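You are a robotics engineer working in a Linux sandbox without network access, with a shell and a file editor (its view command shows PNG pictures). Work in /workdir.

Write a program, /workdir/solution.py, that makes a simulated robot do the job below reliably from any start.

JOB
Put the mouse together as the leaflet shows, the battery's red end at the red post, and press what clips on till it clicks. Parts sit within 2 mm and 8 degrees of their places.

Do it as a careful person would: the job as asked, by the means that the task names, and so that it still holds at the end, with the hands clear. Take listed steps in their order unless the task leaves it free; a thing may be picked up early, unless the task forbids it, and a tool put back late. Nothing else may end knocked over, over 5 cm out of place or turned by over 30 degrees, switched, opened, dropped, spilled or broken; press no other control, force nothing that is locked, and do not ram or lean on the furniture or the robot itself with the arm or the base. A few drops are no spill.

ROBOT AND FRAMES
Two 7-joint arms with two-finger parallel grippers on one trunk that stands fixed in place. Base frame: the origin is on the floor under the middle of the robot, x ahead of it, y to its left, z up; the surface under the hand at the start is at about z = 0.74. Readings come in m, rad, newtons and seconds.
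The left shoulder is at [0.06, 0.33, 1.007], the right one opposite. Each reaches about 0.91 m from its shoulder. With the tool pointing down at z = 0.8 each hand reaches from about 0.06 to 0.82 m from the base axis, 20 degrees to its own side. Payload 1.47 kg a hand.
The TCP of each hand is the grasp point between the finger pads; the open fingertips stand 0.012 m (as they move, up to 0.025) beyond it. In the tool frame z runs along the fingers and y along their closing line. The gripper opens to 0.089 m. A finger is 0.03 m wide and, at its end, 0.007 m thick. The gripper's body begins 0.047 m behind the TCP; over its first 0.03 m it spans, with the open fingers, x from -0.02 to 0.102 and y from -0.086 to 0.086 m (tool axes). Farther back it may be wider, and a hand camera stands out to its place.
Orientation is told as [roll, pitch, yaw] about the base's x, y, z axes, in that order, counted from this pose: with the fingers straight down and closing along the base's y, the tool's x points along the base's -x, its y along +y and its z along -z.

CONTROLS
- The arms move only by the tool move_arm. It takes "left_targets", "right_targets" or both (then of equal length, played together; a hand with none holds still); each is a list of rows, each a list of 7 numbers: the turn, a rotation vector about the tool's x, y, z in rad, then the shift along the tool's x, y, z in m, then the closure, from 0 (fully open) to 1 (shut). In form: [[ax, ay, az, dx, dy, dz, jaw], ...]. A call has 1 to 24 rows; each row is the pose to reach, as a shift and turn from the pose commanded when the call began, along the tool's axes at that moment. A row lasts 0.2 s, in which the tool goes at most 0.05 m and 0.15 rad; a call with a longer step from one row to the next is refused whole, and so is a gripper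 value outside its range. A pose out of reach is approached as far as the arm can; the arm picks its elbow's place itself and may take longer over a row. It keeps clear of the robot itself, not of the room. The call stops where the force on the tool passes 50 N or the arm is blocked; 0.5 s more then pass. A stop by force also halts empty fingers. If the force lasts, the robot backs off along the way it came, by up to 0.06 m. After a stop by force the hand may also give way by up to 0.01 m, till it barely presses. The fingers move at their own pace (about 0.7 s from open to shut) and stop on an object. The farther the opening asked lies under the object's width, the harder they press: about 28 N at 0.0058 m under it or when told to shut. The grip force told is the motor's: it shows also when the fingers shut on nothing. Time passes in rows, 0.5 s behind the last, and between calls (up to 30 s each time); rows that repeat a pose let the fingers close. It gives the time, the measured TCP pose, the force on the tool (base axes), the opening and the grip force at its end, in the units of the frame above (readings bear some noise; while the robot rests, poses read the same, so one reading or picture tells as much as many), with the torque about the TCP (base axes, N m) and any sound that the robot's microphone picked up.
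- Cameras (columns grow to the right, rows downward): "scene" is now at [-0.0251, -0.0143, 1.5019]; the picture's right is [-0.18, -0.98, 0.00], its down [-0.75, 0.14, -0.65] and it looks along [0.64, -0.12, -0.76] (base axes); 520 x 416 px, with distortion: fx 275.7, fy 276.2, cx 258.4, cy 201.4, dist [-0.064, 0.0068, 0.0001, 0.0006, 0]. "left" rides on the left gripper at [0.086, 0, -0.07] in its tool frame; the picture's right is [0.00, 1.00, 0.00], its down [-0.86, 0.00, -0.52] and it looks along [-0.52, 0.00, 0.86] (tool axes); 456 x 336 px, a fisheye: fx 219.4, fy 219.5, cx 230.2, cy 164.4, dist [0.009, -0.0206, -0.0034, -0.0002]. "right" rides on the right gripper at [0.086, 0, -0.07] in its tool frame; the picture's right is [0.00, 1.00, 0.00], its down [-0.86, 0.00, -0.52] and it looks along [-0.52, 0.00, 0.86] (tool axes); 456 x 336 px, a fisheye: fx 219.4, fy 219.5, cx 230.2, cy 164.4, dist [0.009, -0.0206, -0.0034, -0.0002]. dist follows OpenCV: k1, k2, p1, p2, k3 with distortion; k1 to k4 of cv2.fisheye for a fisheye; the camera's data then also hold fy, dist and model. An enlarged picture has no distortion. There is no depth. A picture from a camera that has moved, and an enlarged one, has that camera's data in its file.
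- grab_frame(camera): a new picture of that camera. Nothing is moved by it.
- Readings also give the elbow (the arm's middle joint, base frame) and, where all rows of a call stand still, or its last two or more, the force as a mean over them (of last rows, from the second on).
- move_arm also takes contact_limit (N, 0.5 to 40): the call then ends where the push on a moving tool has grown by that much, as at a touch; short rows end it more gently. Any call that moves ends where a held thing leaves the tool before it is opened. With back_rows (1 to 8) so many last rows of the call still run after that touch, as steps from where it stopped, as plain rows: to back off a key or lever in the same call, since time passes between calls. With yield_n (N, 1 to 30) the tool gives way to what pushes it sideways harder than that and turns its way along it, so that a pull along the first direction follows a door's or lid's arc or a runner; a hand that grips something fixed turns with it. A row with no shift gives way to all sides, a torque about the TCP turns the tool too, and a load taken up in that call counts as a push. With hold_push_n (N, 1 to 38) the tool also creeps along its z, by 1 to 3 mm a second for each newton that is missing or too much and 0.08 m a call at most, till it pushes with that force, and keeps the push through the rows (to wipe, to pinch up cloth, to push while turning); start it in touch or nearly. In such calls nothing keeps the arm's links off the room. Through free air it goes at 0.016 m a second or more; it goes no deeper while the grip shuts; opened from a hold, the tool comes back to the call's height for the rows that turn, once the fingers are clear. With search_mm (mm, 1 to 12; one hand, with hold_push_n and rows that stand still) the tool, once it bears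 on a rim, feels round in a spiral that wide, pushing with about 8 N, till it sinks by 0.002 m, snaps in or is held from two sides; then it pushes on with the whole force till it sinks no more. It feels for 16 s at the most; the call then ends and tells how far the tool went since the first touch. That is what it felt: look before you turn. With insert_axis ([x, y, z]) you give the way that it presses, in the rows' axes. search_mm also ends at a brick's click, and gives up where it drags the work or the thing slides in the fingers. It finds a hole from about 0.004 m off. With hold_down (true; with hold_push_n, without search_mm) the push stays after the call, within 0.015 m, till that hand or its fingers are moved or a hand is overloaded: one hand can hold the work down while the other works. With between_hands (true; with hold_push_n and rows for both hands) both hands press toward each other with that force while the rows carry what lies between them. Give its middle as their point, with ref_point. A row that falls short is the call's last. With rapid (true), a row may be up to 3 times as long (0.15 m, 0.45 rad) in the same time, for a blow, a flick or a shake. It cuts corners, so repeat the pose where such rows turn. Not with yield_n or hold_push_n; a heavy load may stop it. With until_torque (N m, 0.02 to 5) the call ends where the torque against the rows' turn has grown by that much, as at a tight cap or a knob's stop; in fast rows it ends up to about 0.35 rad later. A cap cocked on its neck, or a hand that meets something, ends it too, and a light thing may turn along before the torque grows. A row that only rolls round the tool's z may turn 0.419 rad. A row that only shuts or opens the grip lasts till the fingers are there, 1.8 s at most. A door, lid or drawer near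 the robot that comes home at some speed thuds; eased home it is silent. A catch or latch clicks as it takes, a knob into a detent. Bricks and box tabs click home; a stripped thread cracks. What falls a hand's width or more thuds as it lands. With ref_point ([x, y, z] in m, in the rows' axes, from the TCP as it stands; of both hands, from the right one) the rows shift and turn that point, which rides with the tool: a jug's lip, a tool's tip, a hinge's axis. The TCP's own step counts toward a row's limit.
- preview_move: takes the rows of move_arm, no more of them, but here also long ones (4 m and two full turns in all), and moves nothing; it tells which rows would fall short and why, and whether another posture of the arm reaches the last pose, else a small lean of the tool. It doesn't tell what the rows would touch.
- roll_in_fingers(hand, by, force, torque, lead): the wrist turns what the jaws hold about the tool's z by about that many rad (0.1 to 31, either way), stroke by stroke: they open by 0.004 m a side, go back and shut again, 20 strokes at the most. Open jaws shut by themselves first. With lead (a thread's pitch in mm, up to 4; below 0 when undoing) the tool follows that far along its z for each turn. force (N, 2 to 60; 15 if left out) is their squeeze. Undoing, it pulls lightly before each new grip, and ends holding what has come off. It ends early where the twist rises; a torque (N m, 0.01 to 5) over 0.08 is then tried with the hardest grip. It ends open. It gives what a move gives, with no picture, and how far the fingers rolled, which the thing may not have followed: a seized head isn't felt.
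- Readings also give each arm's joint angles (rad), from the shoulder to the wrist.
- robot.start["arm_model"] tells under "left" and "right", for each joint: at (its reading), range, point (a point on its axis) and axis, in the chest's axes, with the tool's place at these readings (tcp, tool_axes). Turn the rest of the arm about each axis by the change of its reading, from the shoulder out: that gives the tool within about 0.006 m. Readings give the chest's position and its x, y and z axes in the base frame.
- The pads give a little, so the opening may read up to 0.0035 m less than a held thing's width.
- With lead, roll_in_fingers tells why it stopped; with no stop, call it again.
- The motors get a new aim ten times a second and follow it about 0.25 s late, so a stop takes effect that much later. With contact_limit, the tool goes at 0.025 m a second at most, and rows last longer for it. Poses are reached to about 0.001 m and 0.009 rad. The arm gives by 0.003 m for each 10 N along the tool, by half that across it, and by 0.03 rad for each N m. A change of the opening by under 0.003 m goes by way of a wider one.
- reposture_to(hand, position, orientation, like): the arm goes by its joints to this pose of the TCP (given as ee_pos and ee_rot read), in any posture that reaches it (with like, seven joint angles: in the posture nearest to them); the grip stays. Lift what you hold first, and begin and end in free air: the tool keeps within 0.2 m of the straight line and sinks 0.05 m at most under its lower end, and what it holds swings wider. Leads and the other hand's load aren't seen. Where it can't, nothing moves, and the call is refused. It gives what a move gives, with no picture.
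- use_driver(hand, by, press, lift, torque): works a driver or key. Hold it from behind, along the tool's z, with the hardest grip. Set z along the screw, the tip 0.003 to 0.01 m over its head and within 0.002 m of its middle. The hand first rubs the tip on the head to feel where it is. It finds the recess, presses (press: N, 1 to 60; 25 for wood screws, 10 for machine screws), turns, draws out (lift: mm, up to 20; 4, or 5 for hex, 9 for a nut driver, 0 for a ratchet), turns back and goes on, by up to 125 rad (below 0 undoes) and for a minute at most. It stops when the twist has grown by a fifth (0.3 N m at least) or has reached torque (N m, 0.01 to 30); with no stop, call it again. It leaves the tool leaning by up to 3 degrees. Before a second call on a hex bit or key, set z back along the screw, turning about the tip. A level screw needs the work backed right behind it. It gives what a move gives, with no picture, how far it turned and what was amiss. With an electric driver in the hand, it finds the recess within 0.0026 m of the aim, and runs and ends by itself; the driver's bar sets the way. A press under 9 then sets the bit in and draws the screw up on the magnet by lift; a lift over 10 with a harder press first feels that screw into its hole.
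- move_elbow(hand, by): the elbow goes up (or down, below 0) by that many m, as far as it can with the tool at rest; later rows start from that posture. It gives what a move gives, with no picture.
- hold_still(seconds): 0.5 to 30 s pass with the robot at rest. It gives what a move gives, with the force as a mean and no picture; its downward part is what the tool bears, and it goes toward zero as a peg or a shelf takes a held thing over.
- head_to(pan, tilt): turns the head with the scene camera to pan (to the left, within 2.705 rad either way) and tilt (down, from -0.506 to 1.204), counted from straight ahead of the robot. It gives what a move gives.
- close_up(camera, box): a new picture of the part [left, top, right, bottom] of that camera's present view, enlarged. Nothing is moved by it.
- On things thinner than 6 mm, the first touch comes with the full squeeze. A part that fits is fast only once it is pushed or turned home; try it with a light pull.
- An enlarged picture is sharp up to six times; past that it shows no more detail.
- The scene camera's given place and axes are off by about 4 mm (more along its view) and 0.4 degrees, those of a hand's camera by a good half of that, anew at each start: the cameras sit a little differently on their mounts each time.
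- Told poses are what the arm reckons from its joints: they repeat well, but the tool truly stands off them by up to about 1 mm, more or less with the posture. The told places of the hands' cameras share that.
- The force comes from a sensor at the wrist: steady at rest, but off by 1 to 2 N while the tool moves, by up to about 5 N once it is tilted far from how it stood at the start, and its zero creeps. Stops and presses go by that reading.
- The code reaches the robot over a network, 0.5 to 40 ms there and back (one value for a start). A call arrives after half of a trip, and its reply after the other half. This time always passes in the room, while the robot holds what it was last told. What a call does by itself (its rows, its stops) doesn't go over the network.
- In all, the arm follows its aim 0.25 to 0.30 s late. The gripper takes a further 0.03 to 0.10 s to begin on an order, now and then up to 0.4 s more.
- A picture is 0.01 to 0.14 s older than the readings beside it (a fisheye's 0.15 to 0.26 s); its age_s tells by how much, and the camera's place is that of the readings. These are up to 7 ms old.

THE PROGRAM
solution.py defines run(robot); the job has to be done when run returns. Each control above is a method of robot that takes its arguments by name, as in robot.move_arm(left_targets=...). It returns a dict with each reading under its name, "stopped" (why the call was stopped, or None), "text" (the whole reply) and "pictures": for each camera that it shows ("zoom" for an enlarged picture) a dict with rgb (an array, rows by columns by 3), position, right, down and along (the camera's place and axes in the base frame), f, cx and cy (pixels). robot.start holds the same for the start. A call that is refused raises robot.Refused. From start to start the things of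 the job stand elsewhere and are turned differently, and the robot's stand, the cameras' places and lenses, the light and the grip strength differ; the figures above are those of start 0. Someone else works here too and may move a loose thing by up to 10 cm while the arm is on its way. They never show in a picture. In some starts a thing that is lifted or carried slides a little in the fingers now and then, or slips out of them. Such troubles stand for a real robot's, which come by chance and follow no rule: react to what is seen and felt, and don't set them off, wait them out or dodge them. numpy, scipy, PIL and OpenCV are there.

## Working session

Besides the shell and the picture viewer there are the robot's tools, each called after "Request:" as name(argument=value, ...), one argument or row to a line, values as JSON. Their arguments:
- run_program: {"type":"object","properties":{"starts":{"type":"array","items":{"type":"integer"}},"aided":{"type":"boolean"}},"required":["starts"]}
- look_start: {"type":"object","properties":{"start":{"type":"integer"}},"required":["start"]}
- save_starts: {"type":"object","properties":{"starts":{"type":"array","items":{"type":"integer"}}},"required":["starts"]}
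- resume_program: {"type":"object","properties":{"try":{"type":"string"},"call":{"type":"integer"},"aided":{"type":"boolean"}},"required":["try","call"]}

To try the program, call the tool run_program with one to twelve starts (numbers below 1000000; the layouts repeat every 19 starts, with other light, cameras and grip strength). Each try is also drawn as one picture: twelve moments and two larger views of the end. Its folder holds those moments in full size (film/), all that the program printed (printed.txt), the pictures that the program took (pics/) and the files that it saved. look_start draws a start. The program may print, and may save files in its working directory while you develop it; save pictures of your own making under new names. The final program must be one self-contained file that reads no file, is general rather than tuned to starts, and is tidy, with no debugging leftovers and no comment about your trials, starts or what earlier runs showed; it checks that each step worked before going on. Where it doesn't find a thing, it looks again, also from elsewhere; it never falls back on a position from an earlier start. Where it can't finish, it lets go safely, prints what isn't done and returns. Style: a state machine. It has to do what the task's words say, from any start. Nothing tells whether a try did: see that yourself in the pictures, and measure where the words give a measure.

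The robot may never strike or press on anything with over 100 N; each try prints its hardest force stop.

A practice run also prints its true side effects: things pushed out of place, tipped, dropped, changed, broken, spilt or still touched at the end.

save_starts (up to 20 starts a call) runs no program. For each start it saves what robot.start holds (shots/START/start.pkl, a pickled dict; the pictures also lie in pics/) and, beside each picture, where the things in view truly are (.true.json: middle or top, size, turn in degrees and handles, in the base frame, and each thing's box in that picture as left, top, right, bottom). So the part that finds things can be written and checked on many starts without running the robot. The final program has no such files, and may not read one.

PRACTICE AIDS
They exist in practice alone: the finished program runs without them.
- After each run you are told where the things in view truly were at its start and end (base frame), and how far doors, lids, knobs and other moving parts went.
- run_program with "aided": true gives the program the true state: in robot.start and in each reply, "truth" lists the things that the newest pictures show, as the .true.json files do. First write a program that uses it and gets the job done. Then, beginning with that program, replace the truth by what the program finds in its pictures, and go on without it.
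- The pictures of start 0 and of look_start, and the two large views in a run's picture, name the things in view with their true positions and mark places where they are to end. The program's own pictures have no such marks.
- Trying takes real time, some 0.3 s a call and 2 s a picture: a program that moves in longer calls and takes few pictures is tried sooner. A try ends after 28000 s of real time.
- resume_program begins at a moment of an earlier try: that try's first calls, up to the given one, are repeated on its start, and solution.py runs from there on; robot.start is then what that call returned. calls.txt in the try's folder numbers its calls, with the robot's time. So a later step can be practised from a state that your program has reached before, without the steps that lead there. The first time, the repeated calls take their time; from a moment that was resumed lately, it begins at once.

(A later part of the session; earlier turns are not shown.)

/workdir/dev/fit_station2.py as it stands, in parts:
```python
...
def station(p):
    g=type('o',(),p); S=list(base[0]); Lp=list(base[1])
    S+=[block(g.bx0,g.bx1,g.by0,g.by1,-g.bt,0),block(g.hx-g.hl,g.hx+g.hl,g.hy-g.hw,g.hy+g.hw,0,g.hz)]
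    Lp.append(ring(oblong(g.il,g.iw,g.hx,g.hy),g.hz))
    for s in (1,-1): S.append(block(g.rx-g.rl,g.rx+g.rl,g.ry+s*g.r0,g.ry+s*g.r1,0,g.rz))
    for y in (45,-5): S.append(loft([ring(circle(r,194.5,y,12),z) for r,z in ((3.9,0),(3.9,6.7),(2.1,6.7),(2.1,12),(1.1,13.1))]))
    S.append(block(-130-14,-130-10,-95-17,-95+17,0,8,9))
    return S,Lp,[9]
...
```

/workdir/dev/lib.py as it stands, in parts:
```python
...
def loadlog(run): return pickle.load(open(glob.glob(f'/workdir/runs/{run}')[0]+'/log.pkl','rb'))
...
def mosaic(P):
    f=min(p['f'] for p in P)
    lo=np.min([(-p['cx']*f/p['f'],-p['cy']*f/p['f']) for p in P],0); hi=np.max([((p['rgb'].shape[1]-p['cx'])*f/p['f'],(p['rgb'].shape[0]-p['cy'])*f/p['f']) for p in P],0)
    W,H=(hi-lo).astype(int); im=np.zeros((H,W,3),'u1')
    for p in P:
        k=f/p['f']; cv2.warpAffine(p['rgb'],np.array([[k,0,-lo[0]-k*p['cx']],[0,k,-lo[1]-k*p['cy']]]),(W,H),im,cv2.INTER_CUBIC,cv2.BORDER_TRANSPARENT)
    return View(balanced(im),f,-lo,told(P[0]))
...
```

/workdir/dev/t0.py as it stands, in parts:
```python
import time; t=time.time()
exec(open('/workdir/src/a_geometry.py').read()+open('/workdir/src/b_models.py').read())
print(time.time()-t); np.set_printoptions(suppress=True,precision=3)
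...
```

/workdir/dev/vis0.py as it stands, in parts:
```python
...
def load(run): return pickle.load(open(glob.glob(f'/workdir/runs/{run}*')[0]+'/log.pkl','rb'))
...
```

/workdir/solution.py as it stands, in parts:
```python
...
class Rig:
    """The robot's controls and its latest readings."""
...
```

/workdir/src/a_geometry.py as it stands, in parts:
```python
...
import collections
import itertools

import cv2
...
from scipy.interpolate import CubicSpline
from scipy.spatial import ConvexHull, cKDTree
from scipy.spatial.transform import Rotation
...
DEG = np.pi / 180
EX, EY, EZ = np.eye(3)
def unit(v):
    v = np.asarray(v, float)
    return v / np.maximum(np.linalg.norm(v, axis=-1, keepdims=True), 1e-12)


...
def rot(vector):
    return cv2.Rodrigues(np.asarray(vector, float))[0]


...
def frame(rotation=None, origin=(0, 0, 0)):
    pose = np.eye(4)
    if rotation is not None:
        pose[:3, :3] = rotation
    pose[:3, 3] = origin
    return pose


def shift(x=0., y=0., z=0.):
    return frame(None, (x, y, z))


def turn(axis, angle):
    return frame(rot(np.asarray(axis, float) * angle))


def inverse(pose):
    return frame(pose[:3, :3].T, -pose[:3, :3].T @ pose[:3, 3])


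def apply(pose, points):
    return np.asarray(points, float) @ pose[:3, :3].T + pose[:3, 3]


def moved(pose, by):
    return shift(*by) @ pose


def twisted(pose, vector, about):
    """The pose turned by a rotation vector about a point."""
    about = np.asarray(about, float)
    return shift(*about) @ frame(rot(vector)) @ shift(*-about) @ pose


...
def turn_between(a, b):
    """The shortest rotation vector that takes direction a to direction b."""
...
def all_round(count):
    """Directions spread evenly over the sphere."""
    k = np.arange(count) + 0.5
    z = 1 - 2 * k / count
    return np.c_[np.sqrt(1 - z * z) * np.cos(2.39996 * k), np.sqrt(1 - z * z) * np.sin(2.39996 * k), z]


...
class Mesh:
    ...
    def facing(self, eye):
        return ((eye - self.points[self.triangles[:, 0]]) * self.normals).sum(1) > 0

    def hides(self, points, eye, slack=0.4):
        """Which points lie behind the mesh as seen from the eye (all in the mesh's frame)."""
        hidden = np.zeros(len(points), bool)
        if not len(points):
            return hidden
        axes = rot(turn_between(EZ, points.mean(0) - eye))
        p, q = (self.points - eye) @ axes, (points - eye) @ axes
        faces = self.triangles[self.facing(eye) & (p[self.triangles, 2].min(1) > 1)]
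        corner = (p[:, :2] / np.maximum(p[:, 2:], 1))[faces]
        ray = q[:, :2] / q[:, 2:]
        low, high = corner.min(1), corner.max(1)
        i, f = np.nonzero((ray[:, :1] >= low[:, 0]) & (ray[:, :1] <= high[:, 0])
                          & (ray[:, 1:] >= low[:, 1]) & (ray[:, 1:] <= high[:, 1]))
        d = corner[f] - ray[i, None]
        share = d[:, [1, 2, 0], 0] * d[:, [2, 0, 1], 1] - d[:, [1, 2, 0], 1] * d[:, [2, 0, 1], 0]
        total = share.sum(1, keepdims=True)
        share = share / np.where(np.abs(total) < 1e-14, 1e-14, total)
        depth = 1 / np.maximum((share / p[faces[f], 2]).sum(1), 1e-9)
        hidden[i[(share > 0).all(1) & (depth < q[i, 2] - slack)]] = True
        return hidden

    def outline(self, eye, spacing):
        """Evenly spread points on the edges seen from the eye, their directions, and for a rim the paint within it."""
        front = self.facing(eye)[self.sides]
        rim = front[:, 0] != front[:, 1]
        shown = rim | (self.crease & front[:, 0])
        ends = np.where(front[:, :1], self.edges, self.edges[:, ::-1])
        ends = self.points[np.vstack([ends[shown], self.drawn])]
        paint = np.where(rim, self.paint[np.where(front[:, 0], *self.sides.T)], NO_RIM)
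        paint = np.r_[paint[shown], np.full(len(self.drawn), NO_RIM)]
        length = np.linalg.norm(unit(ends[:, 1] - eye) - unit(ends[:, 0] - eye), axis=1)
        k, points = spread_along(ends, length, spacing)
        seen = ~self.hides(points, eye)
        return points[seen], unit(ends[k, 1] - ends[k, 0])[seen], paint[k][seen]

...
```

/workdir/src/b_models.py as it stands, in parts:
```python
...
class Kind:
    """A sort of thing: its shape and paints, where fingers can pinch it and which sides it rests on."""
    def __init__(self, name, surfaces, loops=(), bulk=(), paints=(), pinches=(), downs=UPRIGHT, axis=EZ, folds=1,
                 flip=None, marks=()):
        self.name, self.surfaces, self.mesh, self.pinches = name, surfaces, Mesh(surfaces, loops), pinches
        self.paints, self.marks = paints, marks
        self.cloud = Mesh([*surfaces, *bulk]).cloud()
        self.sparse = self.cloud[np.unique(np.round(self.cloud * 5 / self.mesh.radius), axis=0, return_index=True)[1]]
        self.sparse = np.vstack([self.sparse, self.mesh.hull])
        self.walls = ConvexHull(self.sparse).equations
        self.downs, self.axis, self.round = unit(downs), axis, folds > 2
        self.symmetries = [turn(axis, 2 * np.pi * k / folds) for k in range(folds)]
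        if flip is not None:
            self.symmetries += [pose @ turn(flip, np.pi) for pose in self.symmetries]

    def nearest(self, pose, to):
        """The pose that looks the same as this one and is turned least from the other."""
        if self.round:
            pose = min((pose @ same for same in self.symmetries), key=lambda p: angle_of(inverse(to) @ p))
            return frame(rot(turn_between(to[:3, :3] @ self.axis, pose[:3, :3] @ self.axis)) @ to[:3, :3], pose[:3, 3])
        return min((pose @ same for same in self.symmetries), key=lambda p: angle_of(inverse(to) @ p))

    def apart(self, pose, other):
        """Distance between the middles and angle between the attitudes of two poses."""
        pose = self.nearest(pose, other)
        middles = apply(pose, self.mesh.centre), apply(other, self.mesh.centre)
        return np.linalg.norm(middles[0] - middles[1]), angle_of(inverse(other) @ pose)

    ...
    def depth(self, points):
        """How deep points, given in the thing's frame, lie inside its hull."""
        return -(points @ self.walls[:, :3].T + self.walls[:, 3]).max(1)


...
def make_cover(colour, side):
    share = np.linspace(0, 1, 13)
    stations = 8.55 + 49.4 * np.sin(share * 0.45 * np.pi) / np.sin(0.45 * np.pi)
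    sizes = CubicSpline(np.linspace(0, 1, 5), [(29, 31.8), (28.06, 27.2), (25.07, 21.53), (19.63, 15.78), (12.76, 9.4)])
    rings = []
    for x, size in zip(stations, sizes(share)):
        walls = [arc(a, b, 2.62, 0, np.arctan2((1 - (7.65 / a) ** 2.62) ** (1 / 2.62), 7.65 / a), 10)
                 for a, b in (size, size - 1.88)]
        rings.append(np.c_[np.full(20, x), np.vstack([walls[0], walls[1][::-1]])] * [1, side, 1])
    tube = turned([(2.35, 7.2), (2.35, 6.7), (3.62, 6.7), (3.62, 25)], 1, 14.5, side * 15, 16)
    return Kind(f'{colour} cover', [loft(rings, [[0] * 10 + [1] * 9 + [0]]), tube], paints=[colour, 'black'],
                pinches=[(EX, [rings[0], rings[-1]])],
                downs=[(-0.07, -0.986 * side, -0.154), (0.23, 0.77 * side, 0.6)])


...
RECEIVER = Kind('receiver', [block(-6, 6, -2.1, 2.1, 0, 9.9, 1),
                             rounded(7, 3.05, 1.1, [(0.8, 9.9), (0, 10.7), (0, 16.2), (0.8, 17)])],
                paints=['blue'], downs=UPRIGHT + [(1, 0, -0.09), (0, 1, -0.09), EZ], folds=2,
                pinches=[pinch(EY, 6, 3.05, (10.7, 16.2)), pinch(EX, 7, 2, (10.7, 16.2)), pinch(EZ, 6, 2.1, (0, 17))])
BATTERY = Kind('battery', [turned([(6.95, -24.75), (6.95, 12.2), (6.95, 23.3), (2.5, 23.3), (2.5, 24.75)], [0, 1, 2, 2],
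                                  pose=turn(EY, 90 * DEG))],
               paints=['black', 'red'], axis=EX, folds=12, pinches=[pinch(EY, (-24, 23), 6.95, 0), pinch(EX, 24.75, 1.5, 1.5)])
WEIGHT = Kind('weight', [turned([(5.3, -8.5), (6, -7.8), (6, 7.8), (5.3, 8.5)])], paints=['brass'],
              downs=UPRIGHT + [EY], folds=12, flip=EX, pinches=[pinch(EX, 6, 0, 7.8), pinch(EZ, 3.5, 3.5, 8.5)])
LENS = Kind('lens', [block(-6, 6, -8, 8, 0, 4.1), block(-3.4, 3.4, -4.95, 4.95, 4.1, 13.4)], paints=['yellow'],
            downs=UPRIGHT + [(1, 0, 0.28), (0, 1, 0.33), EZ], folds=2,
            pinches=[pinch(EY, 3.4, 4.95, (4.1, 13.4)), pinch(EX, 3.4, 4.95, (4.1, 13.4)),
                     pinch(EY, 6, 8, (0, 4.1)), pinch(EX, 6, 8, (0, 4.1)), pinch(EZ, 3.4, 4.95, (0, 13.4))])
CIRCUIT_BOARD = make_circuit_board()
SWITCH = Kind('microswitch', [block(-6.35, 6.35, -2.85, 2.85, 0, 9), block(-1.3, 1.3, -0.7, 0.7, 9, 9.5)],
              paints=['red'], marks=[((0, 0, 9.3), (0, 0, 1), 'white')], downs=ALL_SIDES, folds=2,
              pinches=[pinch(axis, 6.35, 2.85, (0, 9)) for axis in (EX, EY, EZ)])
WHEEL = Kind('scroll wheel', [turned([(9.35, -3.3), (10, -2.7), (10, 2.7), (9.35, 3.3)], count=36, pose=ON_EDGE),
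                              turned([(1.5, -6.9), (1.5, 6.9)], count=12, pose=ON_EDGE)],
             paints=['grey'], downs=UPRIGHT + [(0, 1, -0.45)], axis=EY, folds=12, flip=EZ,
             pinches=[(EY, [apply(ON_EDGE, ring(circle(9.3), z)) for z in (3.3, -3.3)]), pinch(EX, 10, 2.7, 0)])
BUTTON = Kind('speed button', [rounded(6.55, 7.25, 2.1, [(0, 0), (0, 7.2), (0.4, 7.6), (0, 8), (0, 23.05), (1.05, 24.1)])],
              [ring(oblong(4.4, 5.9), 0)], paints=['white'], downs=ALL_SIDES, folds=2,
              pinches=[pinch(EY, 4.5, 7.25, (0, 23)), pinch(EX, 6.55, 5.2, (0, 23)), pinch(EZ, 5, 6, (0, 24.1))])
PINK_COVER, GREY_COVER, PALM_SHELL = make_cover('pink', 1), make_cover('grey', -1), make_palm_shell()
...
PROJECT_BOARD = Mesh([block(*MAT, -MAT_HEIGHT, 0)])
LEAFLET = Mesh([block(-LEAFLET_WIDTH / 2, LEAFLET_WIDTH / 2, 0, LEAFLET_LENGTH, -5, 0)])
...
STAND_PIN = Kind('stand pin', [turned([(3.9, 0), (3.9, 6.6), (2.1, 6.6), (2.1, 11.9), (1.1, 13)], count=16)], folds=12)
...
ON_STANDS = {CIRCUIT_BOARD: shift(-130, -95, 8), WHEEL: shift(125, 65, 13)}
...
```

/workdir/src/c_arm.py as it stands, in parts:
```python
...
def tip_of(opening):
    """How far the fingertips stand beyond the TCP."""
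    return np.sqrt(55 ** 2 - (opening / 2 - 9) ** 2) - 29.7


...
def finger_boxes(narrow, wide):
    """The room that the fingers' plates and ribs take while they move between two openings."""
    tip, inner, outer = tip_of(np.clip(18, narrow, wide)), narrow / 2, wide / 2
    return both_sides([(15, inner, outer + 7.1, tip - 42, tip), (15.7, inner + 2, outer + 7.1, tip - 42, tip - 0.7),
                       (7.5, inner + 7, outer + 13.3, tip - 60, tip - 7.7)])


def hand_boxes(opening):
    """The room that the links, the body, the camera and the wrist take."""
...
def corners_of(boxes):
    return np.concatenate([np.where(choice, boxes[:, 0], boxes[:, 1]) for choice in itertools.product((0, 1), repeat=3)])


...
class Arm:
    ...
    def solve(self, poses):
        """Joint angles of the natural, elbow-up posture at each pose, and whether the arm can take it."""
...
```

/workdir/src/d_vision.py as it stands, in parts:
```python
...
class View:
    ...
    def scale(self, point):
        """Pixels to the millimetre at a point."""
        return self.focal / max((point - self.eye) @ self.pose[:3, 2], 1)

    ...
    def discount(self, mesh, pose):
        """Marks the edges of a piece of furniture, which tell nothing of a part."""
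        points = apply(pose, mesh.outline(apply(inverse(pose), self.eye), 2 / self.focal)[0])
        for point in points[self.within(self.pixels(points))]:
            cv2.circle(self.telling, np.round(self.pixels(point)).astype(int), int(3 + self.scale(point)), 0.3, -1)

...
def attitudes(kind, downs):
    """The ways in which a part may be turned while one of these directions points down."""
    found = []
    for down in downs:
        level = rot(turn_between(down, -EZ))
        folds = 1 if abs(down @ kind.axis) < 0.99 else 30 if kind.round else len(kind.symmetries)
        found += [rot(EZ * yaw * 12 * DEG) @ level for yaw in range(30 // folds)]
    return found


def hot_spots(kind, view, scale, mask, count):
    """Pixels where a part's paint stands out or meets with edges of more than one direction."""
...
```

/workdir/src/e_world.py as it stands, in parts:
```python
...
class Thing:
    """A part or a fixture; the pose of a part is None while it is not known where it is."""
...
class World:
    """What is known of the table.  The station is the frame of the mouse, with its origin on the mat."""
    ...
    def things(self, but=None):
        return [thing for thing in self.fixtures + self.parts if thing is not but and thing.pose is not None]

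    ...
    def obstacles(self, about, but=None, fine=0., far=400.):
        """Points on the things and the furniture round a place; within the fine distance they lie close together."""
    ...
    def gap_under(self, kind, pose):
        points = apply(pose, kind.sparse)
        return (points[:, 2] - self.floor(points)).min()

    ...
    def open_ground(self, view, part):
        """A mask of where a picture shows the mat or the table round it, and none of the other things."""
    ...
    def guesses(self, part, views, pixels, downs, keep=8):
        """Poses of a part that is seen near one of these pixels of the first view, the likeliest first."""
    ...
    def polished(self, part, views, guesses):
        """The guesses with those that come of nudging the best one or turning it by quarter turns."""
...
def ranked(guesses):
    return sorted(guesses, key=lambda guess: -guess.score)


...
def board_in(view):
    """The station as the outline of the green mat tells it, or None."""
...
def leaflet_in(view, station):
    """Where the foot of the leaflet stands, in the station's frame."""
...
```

```bash
cd /workdir && python3 - <<'EOF'
p='/workdir/src/a_geometry.py'; s=open(p).read()
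old=s[s.index("        p, q = (self.points - eye) @ axes"):s.index("    def outline(")]
s=s.replace(old,'''        faces, rays = ((self.points - eye) @ axes)[self.triangles[self.facing(eye)]], (points - eye) @ axes
        flat, x, y = faces[..., :2] / np.maximum(faces[..., 2:], 1e-3), *(rays[:, :2] / np.maximum(rays[:, 2:], 1e-3)).T[..., None]
        unbounded = 1e9 * (faces[..., 2].min(1, keepdims=True) < 1)
        low, high = flat.min(1) - unbounded, flat.max(1) + unbounded
        i, f = np.nonzero((x >= low[:, 0]) & (x <= high[:, 0]) & (y >= low[:, 1]) & (y <= high[:, 1]))
        planes = np.cross(faces[:, [2, 0, 1]], faces[:, [1, 2, 0]])
        parts = (planes[f] * rays[i, None]).sum(2)
        volumes = (planes[:, 0] * faces[:, 0]).sum(1)
        hidden[i[(parts > 0).all(1) & (volumes[f] < parts.sum(1) * (1 - slack / np.abs(rays[i, 2])))]] = True
        return hidden

''')
s=s.replace("import itertools\n","import functools\nimport itertools\n").replace("from scipy.spatial import Conv","from scipy.ndimage import minimum_filter1d\nfrom scipy.spatial import Conv")
open(p,'w').write(s)
p='/workdir/src/b_models.py'; s=open(p).read()
s=s.replace("""    def apart(self""","""    def levelled(self, pose):
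        \"\"\"The pose of a round part, rolled so that its first pinch is level.\"\"\"
        axis = pose[:3, :3] @ self.axis
        if not self.round or abs(axis[2]) > 0.99:
            return pose
        across, level = pose[:3, :3] @ next(a for a, _ in self.pinches if a @ self.axis == 0), np.cross(axis, EZ)
        return pose @ turn(self.axis, np.arctan2(np.cross(across, level) @ axis, across @ level))

    def apart(self""")
open(p,'w').write(s)
EOF
cat > src/g_planner.py <<'EOF'


# ---------------------------------------------------------------- planning the grips

OFFSETS = np.arange(-22., 22.5)  # of the fingers, sideways from the middle of what they pinch
DEPTHS = np.arange(0, 13, 0.5)  # of the fingers, beyond the least that holds
LEAST_OVERLAP = 1.7
# Room kept round the fingers, how far each stands off the part while open, and what it costs to have no more.
MARGINS = ((2.5, 3., 0.), (1.6, 2., 0.3), (1., 1.4, 0.8), (0.6, 1., 1.6), (0.25, 0.7, 3.), (-0.3, 0.5, 5.))
HAND_MARGIN = 4.
TRANSFER_COST = 3.
STEEPEST_LEAN = 62 * DEG

Grip = collections.namedtuple('Grip', 'pose width costs')
Stance = collections.namedtuple('Stance', 'site pose grip costs margins reach')
Transfer = collections.namedtuple('Transfer', 'arm held width source target site gaps cost')


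class Site:
    """A place for a part: the poses in which it can be let go there, with their costs, and in which it is taken."""

    def __init__(self, name, arrivals=(), departures=(), entry=0., support=None):
        self.name, self.arrivals, self.departures, self.entry, self.support = name, arrivals, departures, entry, support


def depth_limits(points, boxes, margin):
    """For each offset, how far the boxes can go along z before a point comes within the margin of them."""
    limits = np.full(len(OFFSETS), np.inf)
    x, y, z = points.T
    for low, high in boxes:
        middle, half = (low[0] + high[0]) / 2, (high[0] - low[0]) / 2 + margin
        near = (y > low[1] - margin) & (y < high[1] + margin) & (z < high[2] + margin + DEPTHS[-1])
        near &= np.abs(x - middle) < half + OFFSETS[-1]
        if near.any():
            lowest = np.full(2001, np.inf)
            np.minimum.at(lowest, np.round((x[near] - middle) * 10).astype(int) + 1000, z[near])
            lowest = minimum_filter1d(lowest, 2 * int(half * 10) + 1)
            limits = np.minimum(limits, lowest[(OFFSETS * 10).astype(int) + 1000] - high[2] - margin)
    return limits


@functools.cache
def grips_of(kind):
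    """For each way to pinch a part and each direction to come from: what each offset and depth of the fingers costs."""
    grips = []
    for (axis, faces), angle, side in itertools.product(kind.pinches, np.arange(36) * 10 * DEG, (1, -1)):
        along = rot(axis * angle) @ unit(np.cross(axis, EX if abs(axis[2]) > 0.9 else np.cross(axis, EZ)))
        pose = frame(np.c_[np.cross(side * axis, along), side * axis, along], np.mean([face.mean(0) for face in faces], 0))
        local = [apply(inverse(pose), face) for face in faces]
        width = abs(local[0][:, 1].mean() - local[1][:, 1].mean())
        pad_end = max(face[:, 2].min() for face in local) + LEAST_OVERLAP + DEPTHS
        overlaps = [np.minimum(PAD_HALF - np.abs(face[:, 0] - OFFSETS[:, None, None]),
                               np.minimum(pad_end[:, None] - face[:, 2], face[:, 2] - pad_end[:, None] + PAD_LENGTH))
                    for face in local]
        overlap = np.minimum(*(face.max(2) for face in overlaps))
        covered = np.mean([np.clip(face / 2, 0, 1).mean(2) for face in overlaps], 0)
        costs = 2.5 * np.exp(LEAST_OVERLAP - overlap) + 1.5 * (1 - covered) + 0.02 * np.abs(OFFSETS[:, None])
        pose = pose @ shift(z=pad_end[0] + PAD_SETBACK - tip_of(width))
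        own, boxes = apply(inverse(pose), kind.cloud), hand_boxes(width)
        beside = np.concatenate([finger_boxes(width, width + 6), boxes[:4]])
        limits = np.minimum(depth_limits(own[np.abs(own[:, 1]) > width / 2 + 0.35], beside, 0.7), depth_limits(own, boxes[4:], 3))
        costs[(overlap < LEAST_OVERLAP - 0.01) | (DEPTHS > limits[:, None])] = np.inf
        if np.isfinite(costs).any():
            grips.append(Grip(pose, width, costs))
    return grips


class Planner:
    """Finds the cheapest chain of transfers that brings a part from where it lies to a site."""

    def __init__(self, world, arms):
        self.world, self.arms = world, arms

    def floor_limits(self, tool, boxes):
        """For each offset, how far the boxes can go along the tool before they are on the mat or the table."""
        corners = apply(tool, corners_of(boxes))
        corners = corners[np.argsort(corners[:, 2])[:24]] + OFFSETS[:, None, None] * tool[:3, 0]
        to_mat = (self.world.station[2, 3] - corners[..., 2:]) / tool[2, 2]
        return ((self.world.floor(corners + to_mat * tool[:3, 2]) - corners[..., 2]) / tool[2, 2]).min(1)

    def clearance_costs(self, tool, grip, points):
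        """What each offset and depth costs among the points, and which of the margins it leaves."""
        costs, margins = np.full(grip.costs.shape, np.inf), np.zeros(grip.costs.shape, int)
        local, boxes = apply(inverse(tool), points), hand_boxes(grip.width + 4)
        limits = np.minimum(depth_limits(local, boxes, HAND_MARGIN), self.floor_limits(tool, boxes) + HAND_MARGIN / tool[2, 2])
        if limits.max() < 0:
            return costs, margins
        local = local[(np.abs(local) < [42, grip.width / 2 + 20, 45]).all(1)]
        for k, (margin, gap, cost) in enumerate(MARGINS):
            boxes = finger_boxes(grip.width - 0.6, grip.width + 2 * gap)
            floor = self.floor_limits(tool, boxes) + np.clip(margin, 0.3, 1.5) / tool[2, 2]
            free = (DEPTHS <= np.minimum(np.minimum(limits, floor), depth_limits(local, boxes, margin))[:, None]) & np.isinf(costs)
            costs[free], margins[free] = cost, k
        return costs, margins

    def stances(self, part, site, poses):
        """All the ways in which a hand can have a part in one of these poses, given with their costs."""
        grips, options = grips_of(part.kind), []
        for pose, cost in poses:
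            for k, grip in enumerate(grips):
                tool = pose @ grip.pose
                if -tool[2, 2] > np.cos(STEEPEST_LEAN) and tool[2, 0] > -0.68 and abs(tool[2, 1]) < 0.6:
                    options.append((pose, cost, k, tool))
        if not options:
            return []
        reach = np.transpose([self.reach_costs(arm, [tool @ shift(z=4) for *_, tool in options]) for arm in self.arms])
        points = self.world.obstacles(apply(poses[0][0], part.kind.mesh.centre), part, part.kind.mesh.radius + 42, 330)
        found = []
        for (pose, cost, k, tool), arm_costs in zip(options, reach):
            if np.isfinite(arm_costs).any():
                costs, margins = self.clearance_costs(tool, grips[k], points)
                if np.isfinite(costs + grips[k].costs).any():
                    lean = np.arccos(-tool[2, 2]) / (40 * DEG)
                    found.append(Stance(site, pose, k, costs + cost + 0.6 * lean ** 2 + 3 * abs(tool[2, 1]), margins, arm_costs))
        return found

    @staticmethod
    def reach_costs(arm, poses):
        joints, reached = arm.solve(poses)
        slack = np.array([arm.slack(pose) for pose in poses])
        strain = 1.5 * np.exp(-np.maximum(slack, 0) / 15) + 0.03 * joints[:, 6] ** 2 + 0.2 * joints[:, 4] ** 2
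        return np.where(reached & (slack > 5), strain, np.inf)

    def cheapest(self, kind, departures, arrivals, onward):
        """For each site that a part leaves, its cheapest transfers, where going on from a site costs so much."""
        grips, ends, found = grips_of(kind), collections.defaultdict(list), collections.defaultdict(list)
        for stance in arrivals:
            if stance.site in onward:
                ends[stance.grip].append(stance)
        for k, stances in ends.items():
            for a, arm in enumerate(self.arms):
                totals = np.array([stance.costs + stance.reach[a] + onward[stance.site] for stance in stances])
                which, least = totals.argmin(0), totals.min(0) + grips[k].costs + TRANSFER_COST
                for start in departures.get(k, ()):
                    costs = least + start.costs + start.reach[a]
                    cell = np.unravel_index(costs.argmin(), costs.shape)
                    if np.isfinite(costs[cell]):
                        end = stances[which[cell]]
                        found[start.site].append(Transfer(
                            arm, grips[k].pose @ shift(OFFSETS[cell[0]], 0, DEPTHS[cell[1]]), grips[k].width, start.pose,
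                            end.pose, end.site, [MARGINS[stance.margins[cell]][1] for stance in (start, end)], costs[cell]))
        return {site: sorted(transfers, key=lambda transfer: transfer.cost) for site, transfers in found.items()}

    def transfers(self, part, goals, stopovers):
        """The first transfers of the chains that take a part to one of the goals, the cheapest chain first."""
        kind, here = part.kind, Site('here')
        departures, onward = collections.defaultdict(list), {goal: 0. for goal in goals}
        for stance in self.stances(part, here, [(kind.levelled(part.pose) @ same, 0.) for same in kind.symmetries]):
            departures[stance.grip].append(stance)
        if not departures:
            return []
        arrivals = [stance for goal in goals for stance in self.stances(part, goal, goal.arrivals)]
        direct = self.cheapest(kind, departures, arrivals, onward).get(here, [])
        if direct and direct[0].cost < 2 * TRANSFER_COST + 2.5:
            return direct
        for site in stopovers:
            stances = self.stances(part, site, site.arrivals)
            arrivals += stances
            for stance in self.stances(part, site, site.departures) if site.departures else stances:
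                departures[stance.grip].append(stance)
        for _ in range(5):
            found = self.cheapest(kind, departures, arrivals, onward)
            onward.update({site: transfers[0].cost for site, transfers in found.items() if site is not here})
        return found.get(here, [])

    def clear_spots(self, part, count):
        """Open places on the mat, handy for both arms."""
        world = self.world
        grid = apply(world.station, list(itertools.product(np.arange(-240, 241, 10), np.arange(-135, 61, 10), [0])))
        free = cKDTree(np.vstack([apply(thing.pose, thing.kind.sparse) for thing in world.things(part)])).query(grid)[0]
        merit = np.minimum(free, part.kind.mesh.radius + 45) - 0.15 * np.max(
            [np.linalg.norm(grid - arm.shoulder, axis=1) for arm in self.arms], 0)
        spots = []
        for _ in range(count):
            spots.append(grid[merit.argmax()])
            merit[np.linalg.norm(grid - spots[-1], axis=1) < 110] = -np.inf
        return spots

    def on_mat(self, kind, spot, down, yaw):
        attitude = self.world.station[:3, :3] @ rot(EZ * yaw) @ rot(turn_between(down, -EZ))
        middle = spot - ((kind.mesh.hull - kind.mesh.centre) @ attitude[2]).min() * EZ
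        return frame(attitude, middle - attitude @ kind.mesh.centre)

    def fits(self, part, pose, but=None):
        """Whether a part in this pose keeps clear of the other things."""
        points = np.vstack([apply(thing.pose, thing.kind.sparse) for thing in self.world.things(part) if thing is not but])
        return part.kind.depth(apply(inverse(pose), points[np.linalg.norm(points - pose[:3, 3], axis=1) < 90])).max(initial=-9) < -4

    def stopovers(self, part):
        """The sites at which a part can be set down to be taken again."""
        kind, sites, yaws = part.kind, [], np.arange(12) * 30 * DEG
        for spot, (down, rest, cost) in itertools.product(self.clear_spots(part, 2), kind.layings):
            for yaw in yaws[:12 // kind.folds_about(down)]:
                poses = [self.on_mat(kind, spot, side, yaw) for side in (down, rest)]
                arrivals, departures = ([(kind.levelled(pose) @ same, extra) for same in kind.symmetries]
                                        for pose, extra in zip(poses, (cost / 2, 0.)))
                if self.fits(part, poses[0]):
                    sites.append(Site('mat', arrivals, departures if np.any(down != rest) else ()))
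        if kind.tube is not None:
            for pin, yaw in itertools.product([thing for thing in self.world.fixtures if thing.kind is STAND_PIN], np.arange(24) * 15 * DEG):
                pose = pin.pose @ turn(EZ, yaw) @ shift(*-kind.tube)
                if self.fits(part, pose, pin):
                    sites.append(Site('pin', [(moved(pose, lift * EZ), 0.3 * lift) for lift in (0, 2)], [(pose, 0.)], 6.5, pin))
        return sites
EOF
python3 - <<'EOF'
p='/workdir/src/b_models.py'; s=open(p).read()
s=s.replace("""                 flip=None, marks=()):
""","""                 flip=None, marks=(), layings=((-EZ, -EZ, 0.),), tube=None):
""")
s=s.replace("self.paints, self.marks = paints, marks\n","""self.paints, self.marks, self.tube = paints, marks, tube
        self.layings = [(unit(down), unit(rest), cost) for down, rest, cost in layings]
""")
s=s.replace("    def nearest(self",'''    def folds_about(self, down):
        """How often the thing looks the same in a full turn about the vertical while this side is down."""
        return sum(np.linalg.norm(same[:3, :3] @ down - down) < 0.01 for same in self.symmetries)

    def nearest(self''')
s=s.replace("""                downs=[(-0.07, -0.986 * side, -0.154), (0.23, 0.77 * side, 0.6)])""","""                downs=[usual, (0.23, 0.77 * side, 0.6)], tube=np.array([14.5, side * 15, 0]),
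                layings=[(usual, usual, 0.), ((0, -0.7 * side, 0.7), usual, 3.)])""")
s=s.replace("    return Kind(f'{colour} cover'","    usual = -0.07, -0.986 * side, -0.154\n    return Kind(f'{colour} cover'")
open(p,'w').write(s)
p='/workdir/src/d_vision.py'; s=open(p).read()
s=s.replace("""        folds = 1 if abs(down @ kind.axis) < 0.99 else 30 if kind.round else len(kind.symmetries)
        found += [rot(EZ * yaw * 12 * DEG) @ level for yaw in range(30 // folds)]""","""        found += [rot(EZ * yaw * 12 * DEG) @ level for yaw in range(30 // kind.folds_about(down))]""")
open(p,'w').write(s)
EOF
cat > src/h_steps.py <<'EOF'


# ---------------------------------------------------------------- the job

class Step:
    """One part to go in.

    The seat is given in the frame of the base, or of the part that it goes on.  The part starts into its seat at the
    entry height, and it may be let go up to the drop above it.
    """

    def __init__(self, kind, seat, entry, drop=0., on=None, press=None):
        self.part, self.seat, self.entry, self.drop, self.on, self.press = Thing(kind), seat, entry, drop, on, press


def leaflet_steps():
    lens = Step(LENS, shift(17, 0, 4), 5)
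    board = Step(CIRCUIT_BOARD, shift(29.1, 0, 9), 10)
    return [Step(RECEIVER, shift(-29, 14, 4), 5), Step(BATTERY, shift(-21.5, 0, 11), 12, drop=4),
            *(Step(WEIGHT, shift(-5, side * 17, 12.5), 5) for side in (1, -1)), lens, board,
            *(Step(SWITCH, shift(3.95, side * 13.03, 1.6), 3, on=board) for side in (1, -1)),
            Step(WHEEL, shift(10, 0, 13), 5, drop=1, on=board), Step(BUTTON, shift(0, 0, 6.6), 7, on=lens),
            Step(PINK_COVER, shift(z=4), 8.5, drop=7), Step(GREY_COVER, shift(z=4), 8.5, drop=7),
            Step(PALM_SHELL, shift(z=4), 5)]


def seat_site(step, world):
    seat = (step.on.part if step.on else world.base).pose @ step.seat
    return Site('seat', [(moved(seat, lift * EZ) @ same, 0.4 * lift) for lift in np.arange(0, step.drop + 0.1)
                         for same in step.part.kind.symmetries], entry=step.entry)
EOF
cat > dev/t5.py <<'EOF'
# offline planner check on the survey's poses
exec(open('/workdir/dev/lib.py').read())
import os
class FakeRobot:
    def __init__(s,n): s.start=pickle.load(open(f'/workdir/shots/{n}/start.pkl','rb'))
def surveyed(s):
    fn=f'/workdir/dev/survey{s}.pkl'
    if not os.path.exists(fn):
        L=loadlog(f'01[23]_start{s}'); v=mosaic([l['pic'] for l in L[1:]])
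        st=board_in(v); lf=leaflet_in(v,st); true=shift(*(L[0]['base']*1000),751.3)@turn(EZ,-np.pi/2)
        v.pose=true@inverse(st)@v.pose; w=World(true,lf); w.parts=[x.part for x in leaflet_steps()]; v.discount(PROJECT_BOARD,true); v.discount(LEAFLET,w.leaflet_pose)
        for i in (5,8,12,1,10,11,0,4,2,3,6,7,9):
            part=w.parts[i]; k=part.kind
            if k in ON_STANDS: part.pose=true@ON_STANDS[k]; continue
            px=hot_spots(k,v,v.scale(true[:3,3]),w.open_ground(v,part),8); gs=w.guesses(part,[v],px,k.downs)
            if gs[0].score<1.5: gs=ranked(gs+w.guesses(part,[v],px,all_round(70),keep=16))
            gs=w.polished(part,[v],gs); p=gs[0].pose
            d=-p[2,:3]; near=[x for x in k.downs for x in [y[:3,:3]@x for y in k.symmetries] if x@d>np.cos(12*DEG)]
            if near and not (k.round and k is BATTERY): p=twisted(p,turn_between(p[:3,:3]@max(near,key=lambda x:x@d),-EZ),apply(p,k.mesh.centre))
            part.pose=moved(p,-w.gap_under(k,p)*EZ)
        pickle.dump((true,lf,[p.pose for p in w.parts]),open(fn,'wb'))
    true,lf,poses=pickle.load(open(fn,'rb')); w=World(true,lf); steps=leaflet_steps(); w.parts=[x.part for x in steps]
    for p,q in zip(w.parts,poses): p.pose=q
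    return w,steps
def say(t,w):
    a,b=t.source@t.held,t.target@t.held
    return '%s>%s c%.1f w%.0f lean %.0f/%.0f gaps %s z%.1f'%(t.arm.side[0],t.site.name,t.cost,t.width,np.arccos(-a[2,2])/DEG,np.arccos(-b[2,2])/DEG,t.gaps,t.target[2,3]-w.station[2,3])
if __name__=='__main__':
  only=[int(a[1:]) for a in sys.argv[1:] if a[0]=='s']
  for s in [int(a) for a in sys.argv[1:] if a[0]!='s']:
    w,steps=surveyed(s); rig=Rig(FakeRobot(s)); pl=Planner(w,rig.arms)
    for i,step in enumerate(steps):
        t0=time.time(); out=[]; goal=seat_site(step,w)
        for n in range(5 if not only or i in only else 0):
            ts=pl.transfers(step.part,[goal],pl.stopovers(step.part))
            if not ts: out.append('NO PLAN'); break
            out.append(say(ts[0],w)); step.part.pose=(ts[0].site.departures or [(ts[0].target,0)])[0][0]
            if ts[0].site is goal: break
        step.part.pose=goal.arrivals[0][0]
        if out: print(s,step.part.kind.name[:10].ljust(10),'%.0fs'%(time.time()-t0),' | '.join(out),flush=True)
EOF
python3 dev/t5.py 0
```

```text
0 receiver   1s l>seat c4.0 w14 lean 10/10 gaps [3.0, 3.0] z4.0
0 battery    29s r>seat c10.5 w14 lean 41/40 gaps [3.0, 1.4] z15.0
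0 weight     5s l>seat c5.1 w12 lean 20/20 gaps [3.0, 2.0] z12.5
0 weight     4s l>seat c5.1 w12 lean 10/10 gaps [3.0, 2.0] z12.5
0 lens       2s r>seat c7.5 w10 lean 0/0 gaps [3.0, 1.0] z4.0
0 circuit bo 1s r>seat c4.8 w14 lean 20/20 gaps [3.0, 3.0] z9.0
0 microswitc 3s NO PLAN
0 microswitc 3s NO PLAN
0 scroll whe 14s r>seat c6.6 w7 lean 0/0 gaps [2.0, 2.0] z22.0
0 speed butt 1s r>seat c4.1 w14 lean 0/0 gaps [3.0, 3.0] z10.6
0 pink cover 0s NO PLAN
0 grey cover 0s NO PLAN
0 palm shell 1s r>seat c5.6 w58 lean 10/10 gaps [3.0, 2.0] z4.0/workdir/src/g_planner.py:113: RuntimeWarning: invalid value encountered in arccos
  lean = np.arccos(-tool[2, 2]) / (40 * DEG)
```

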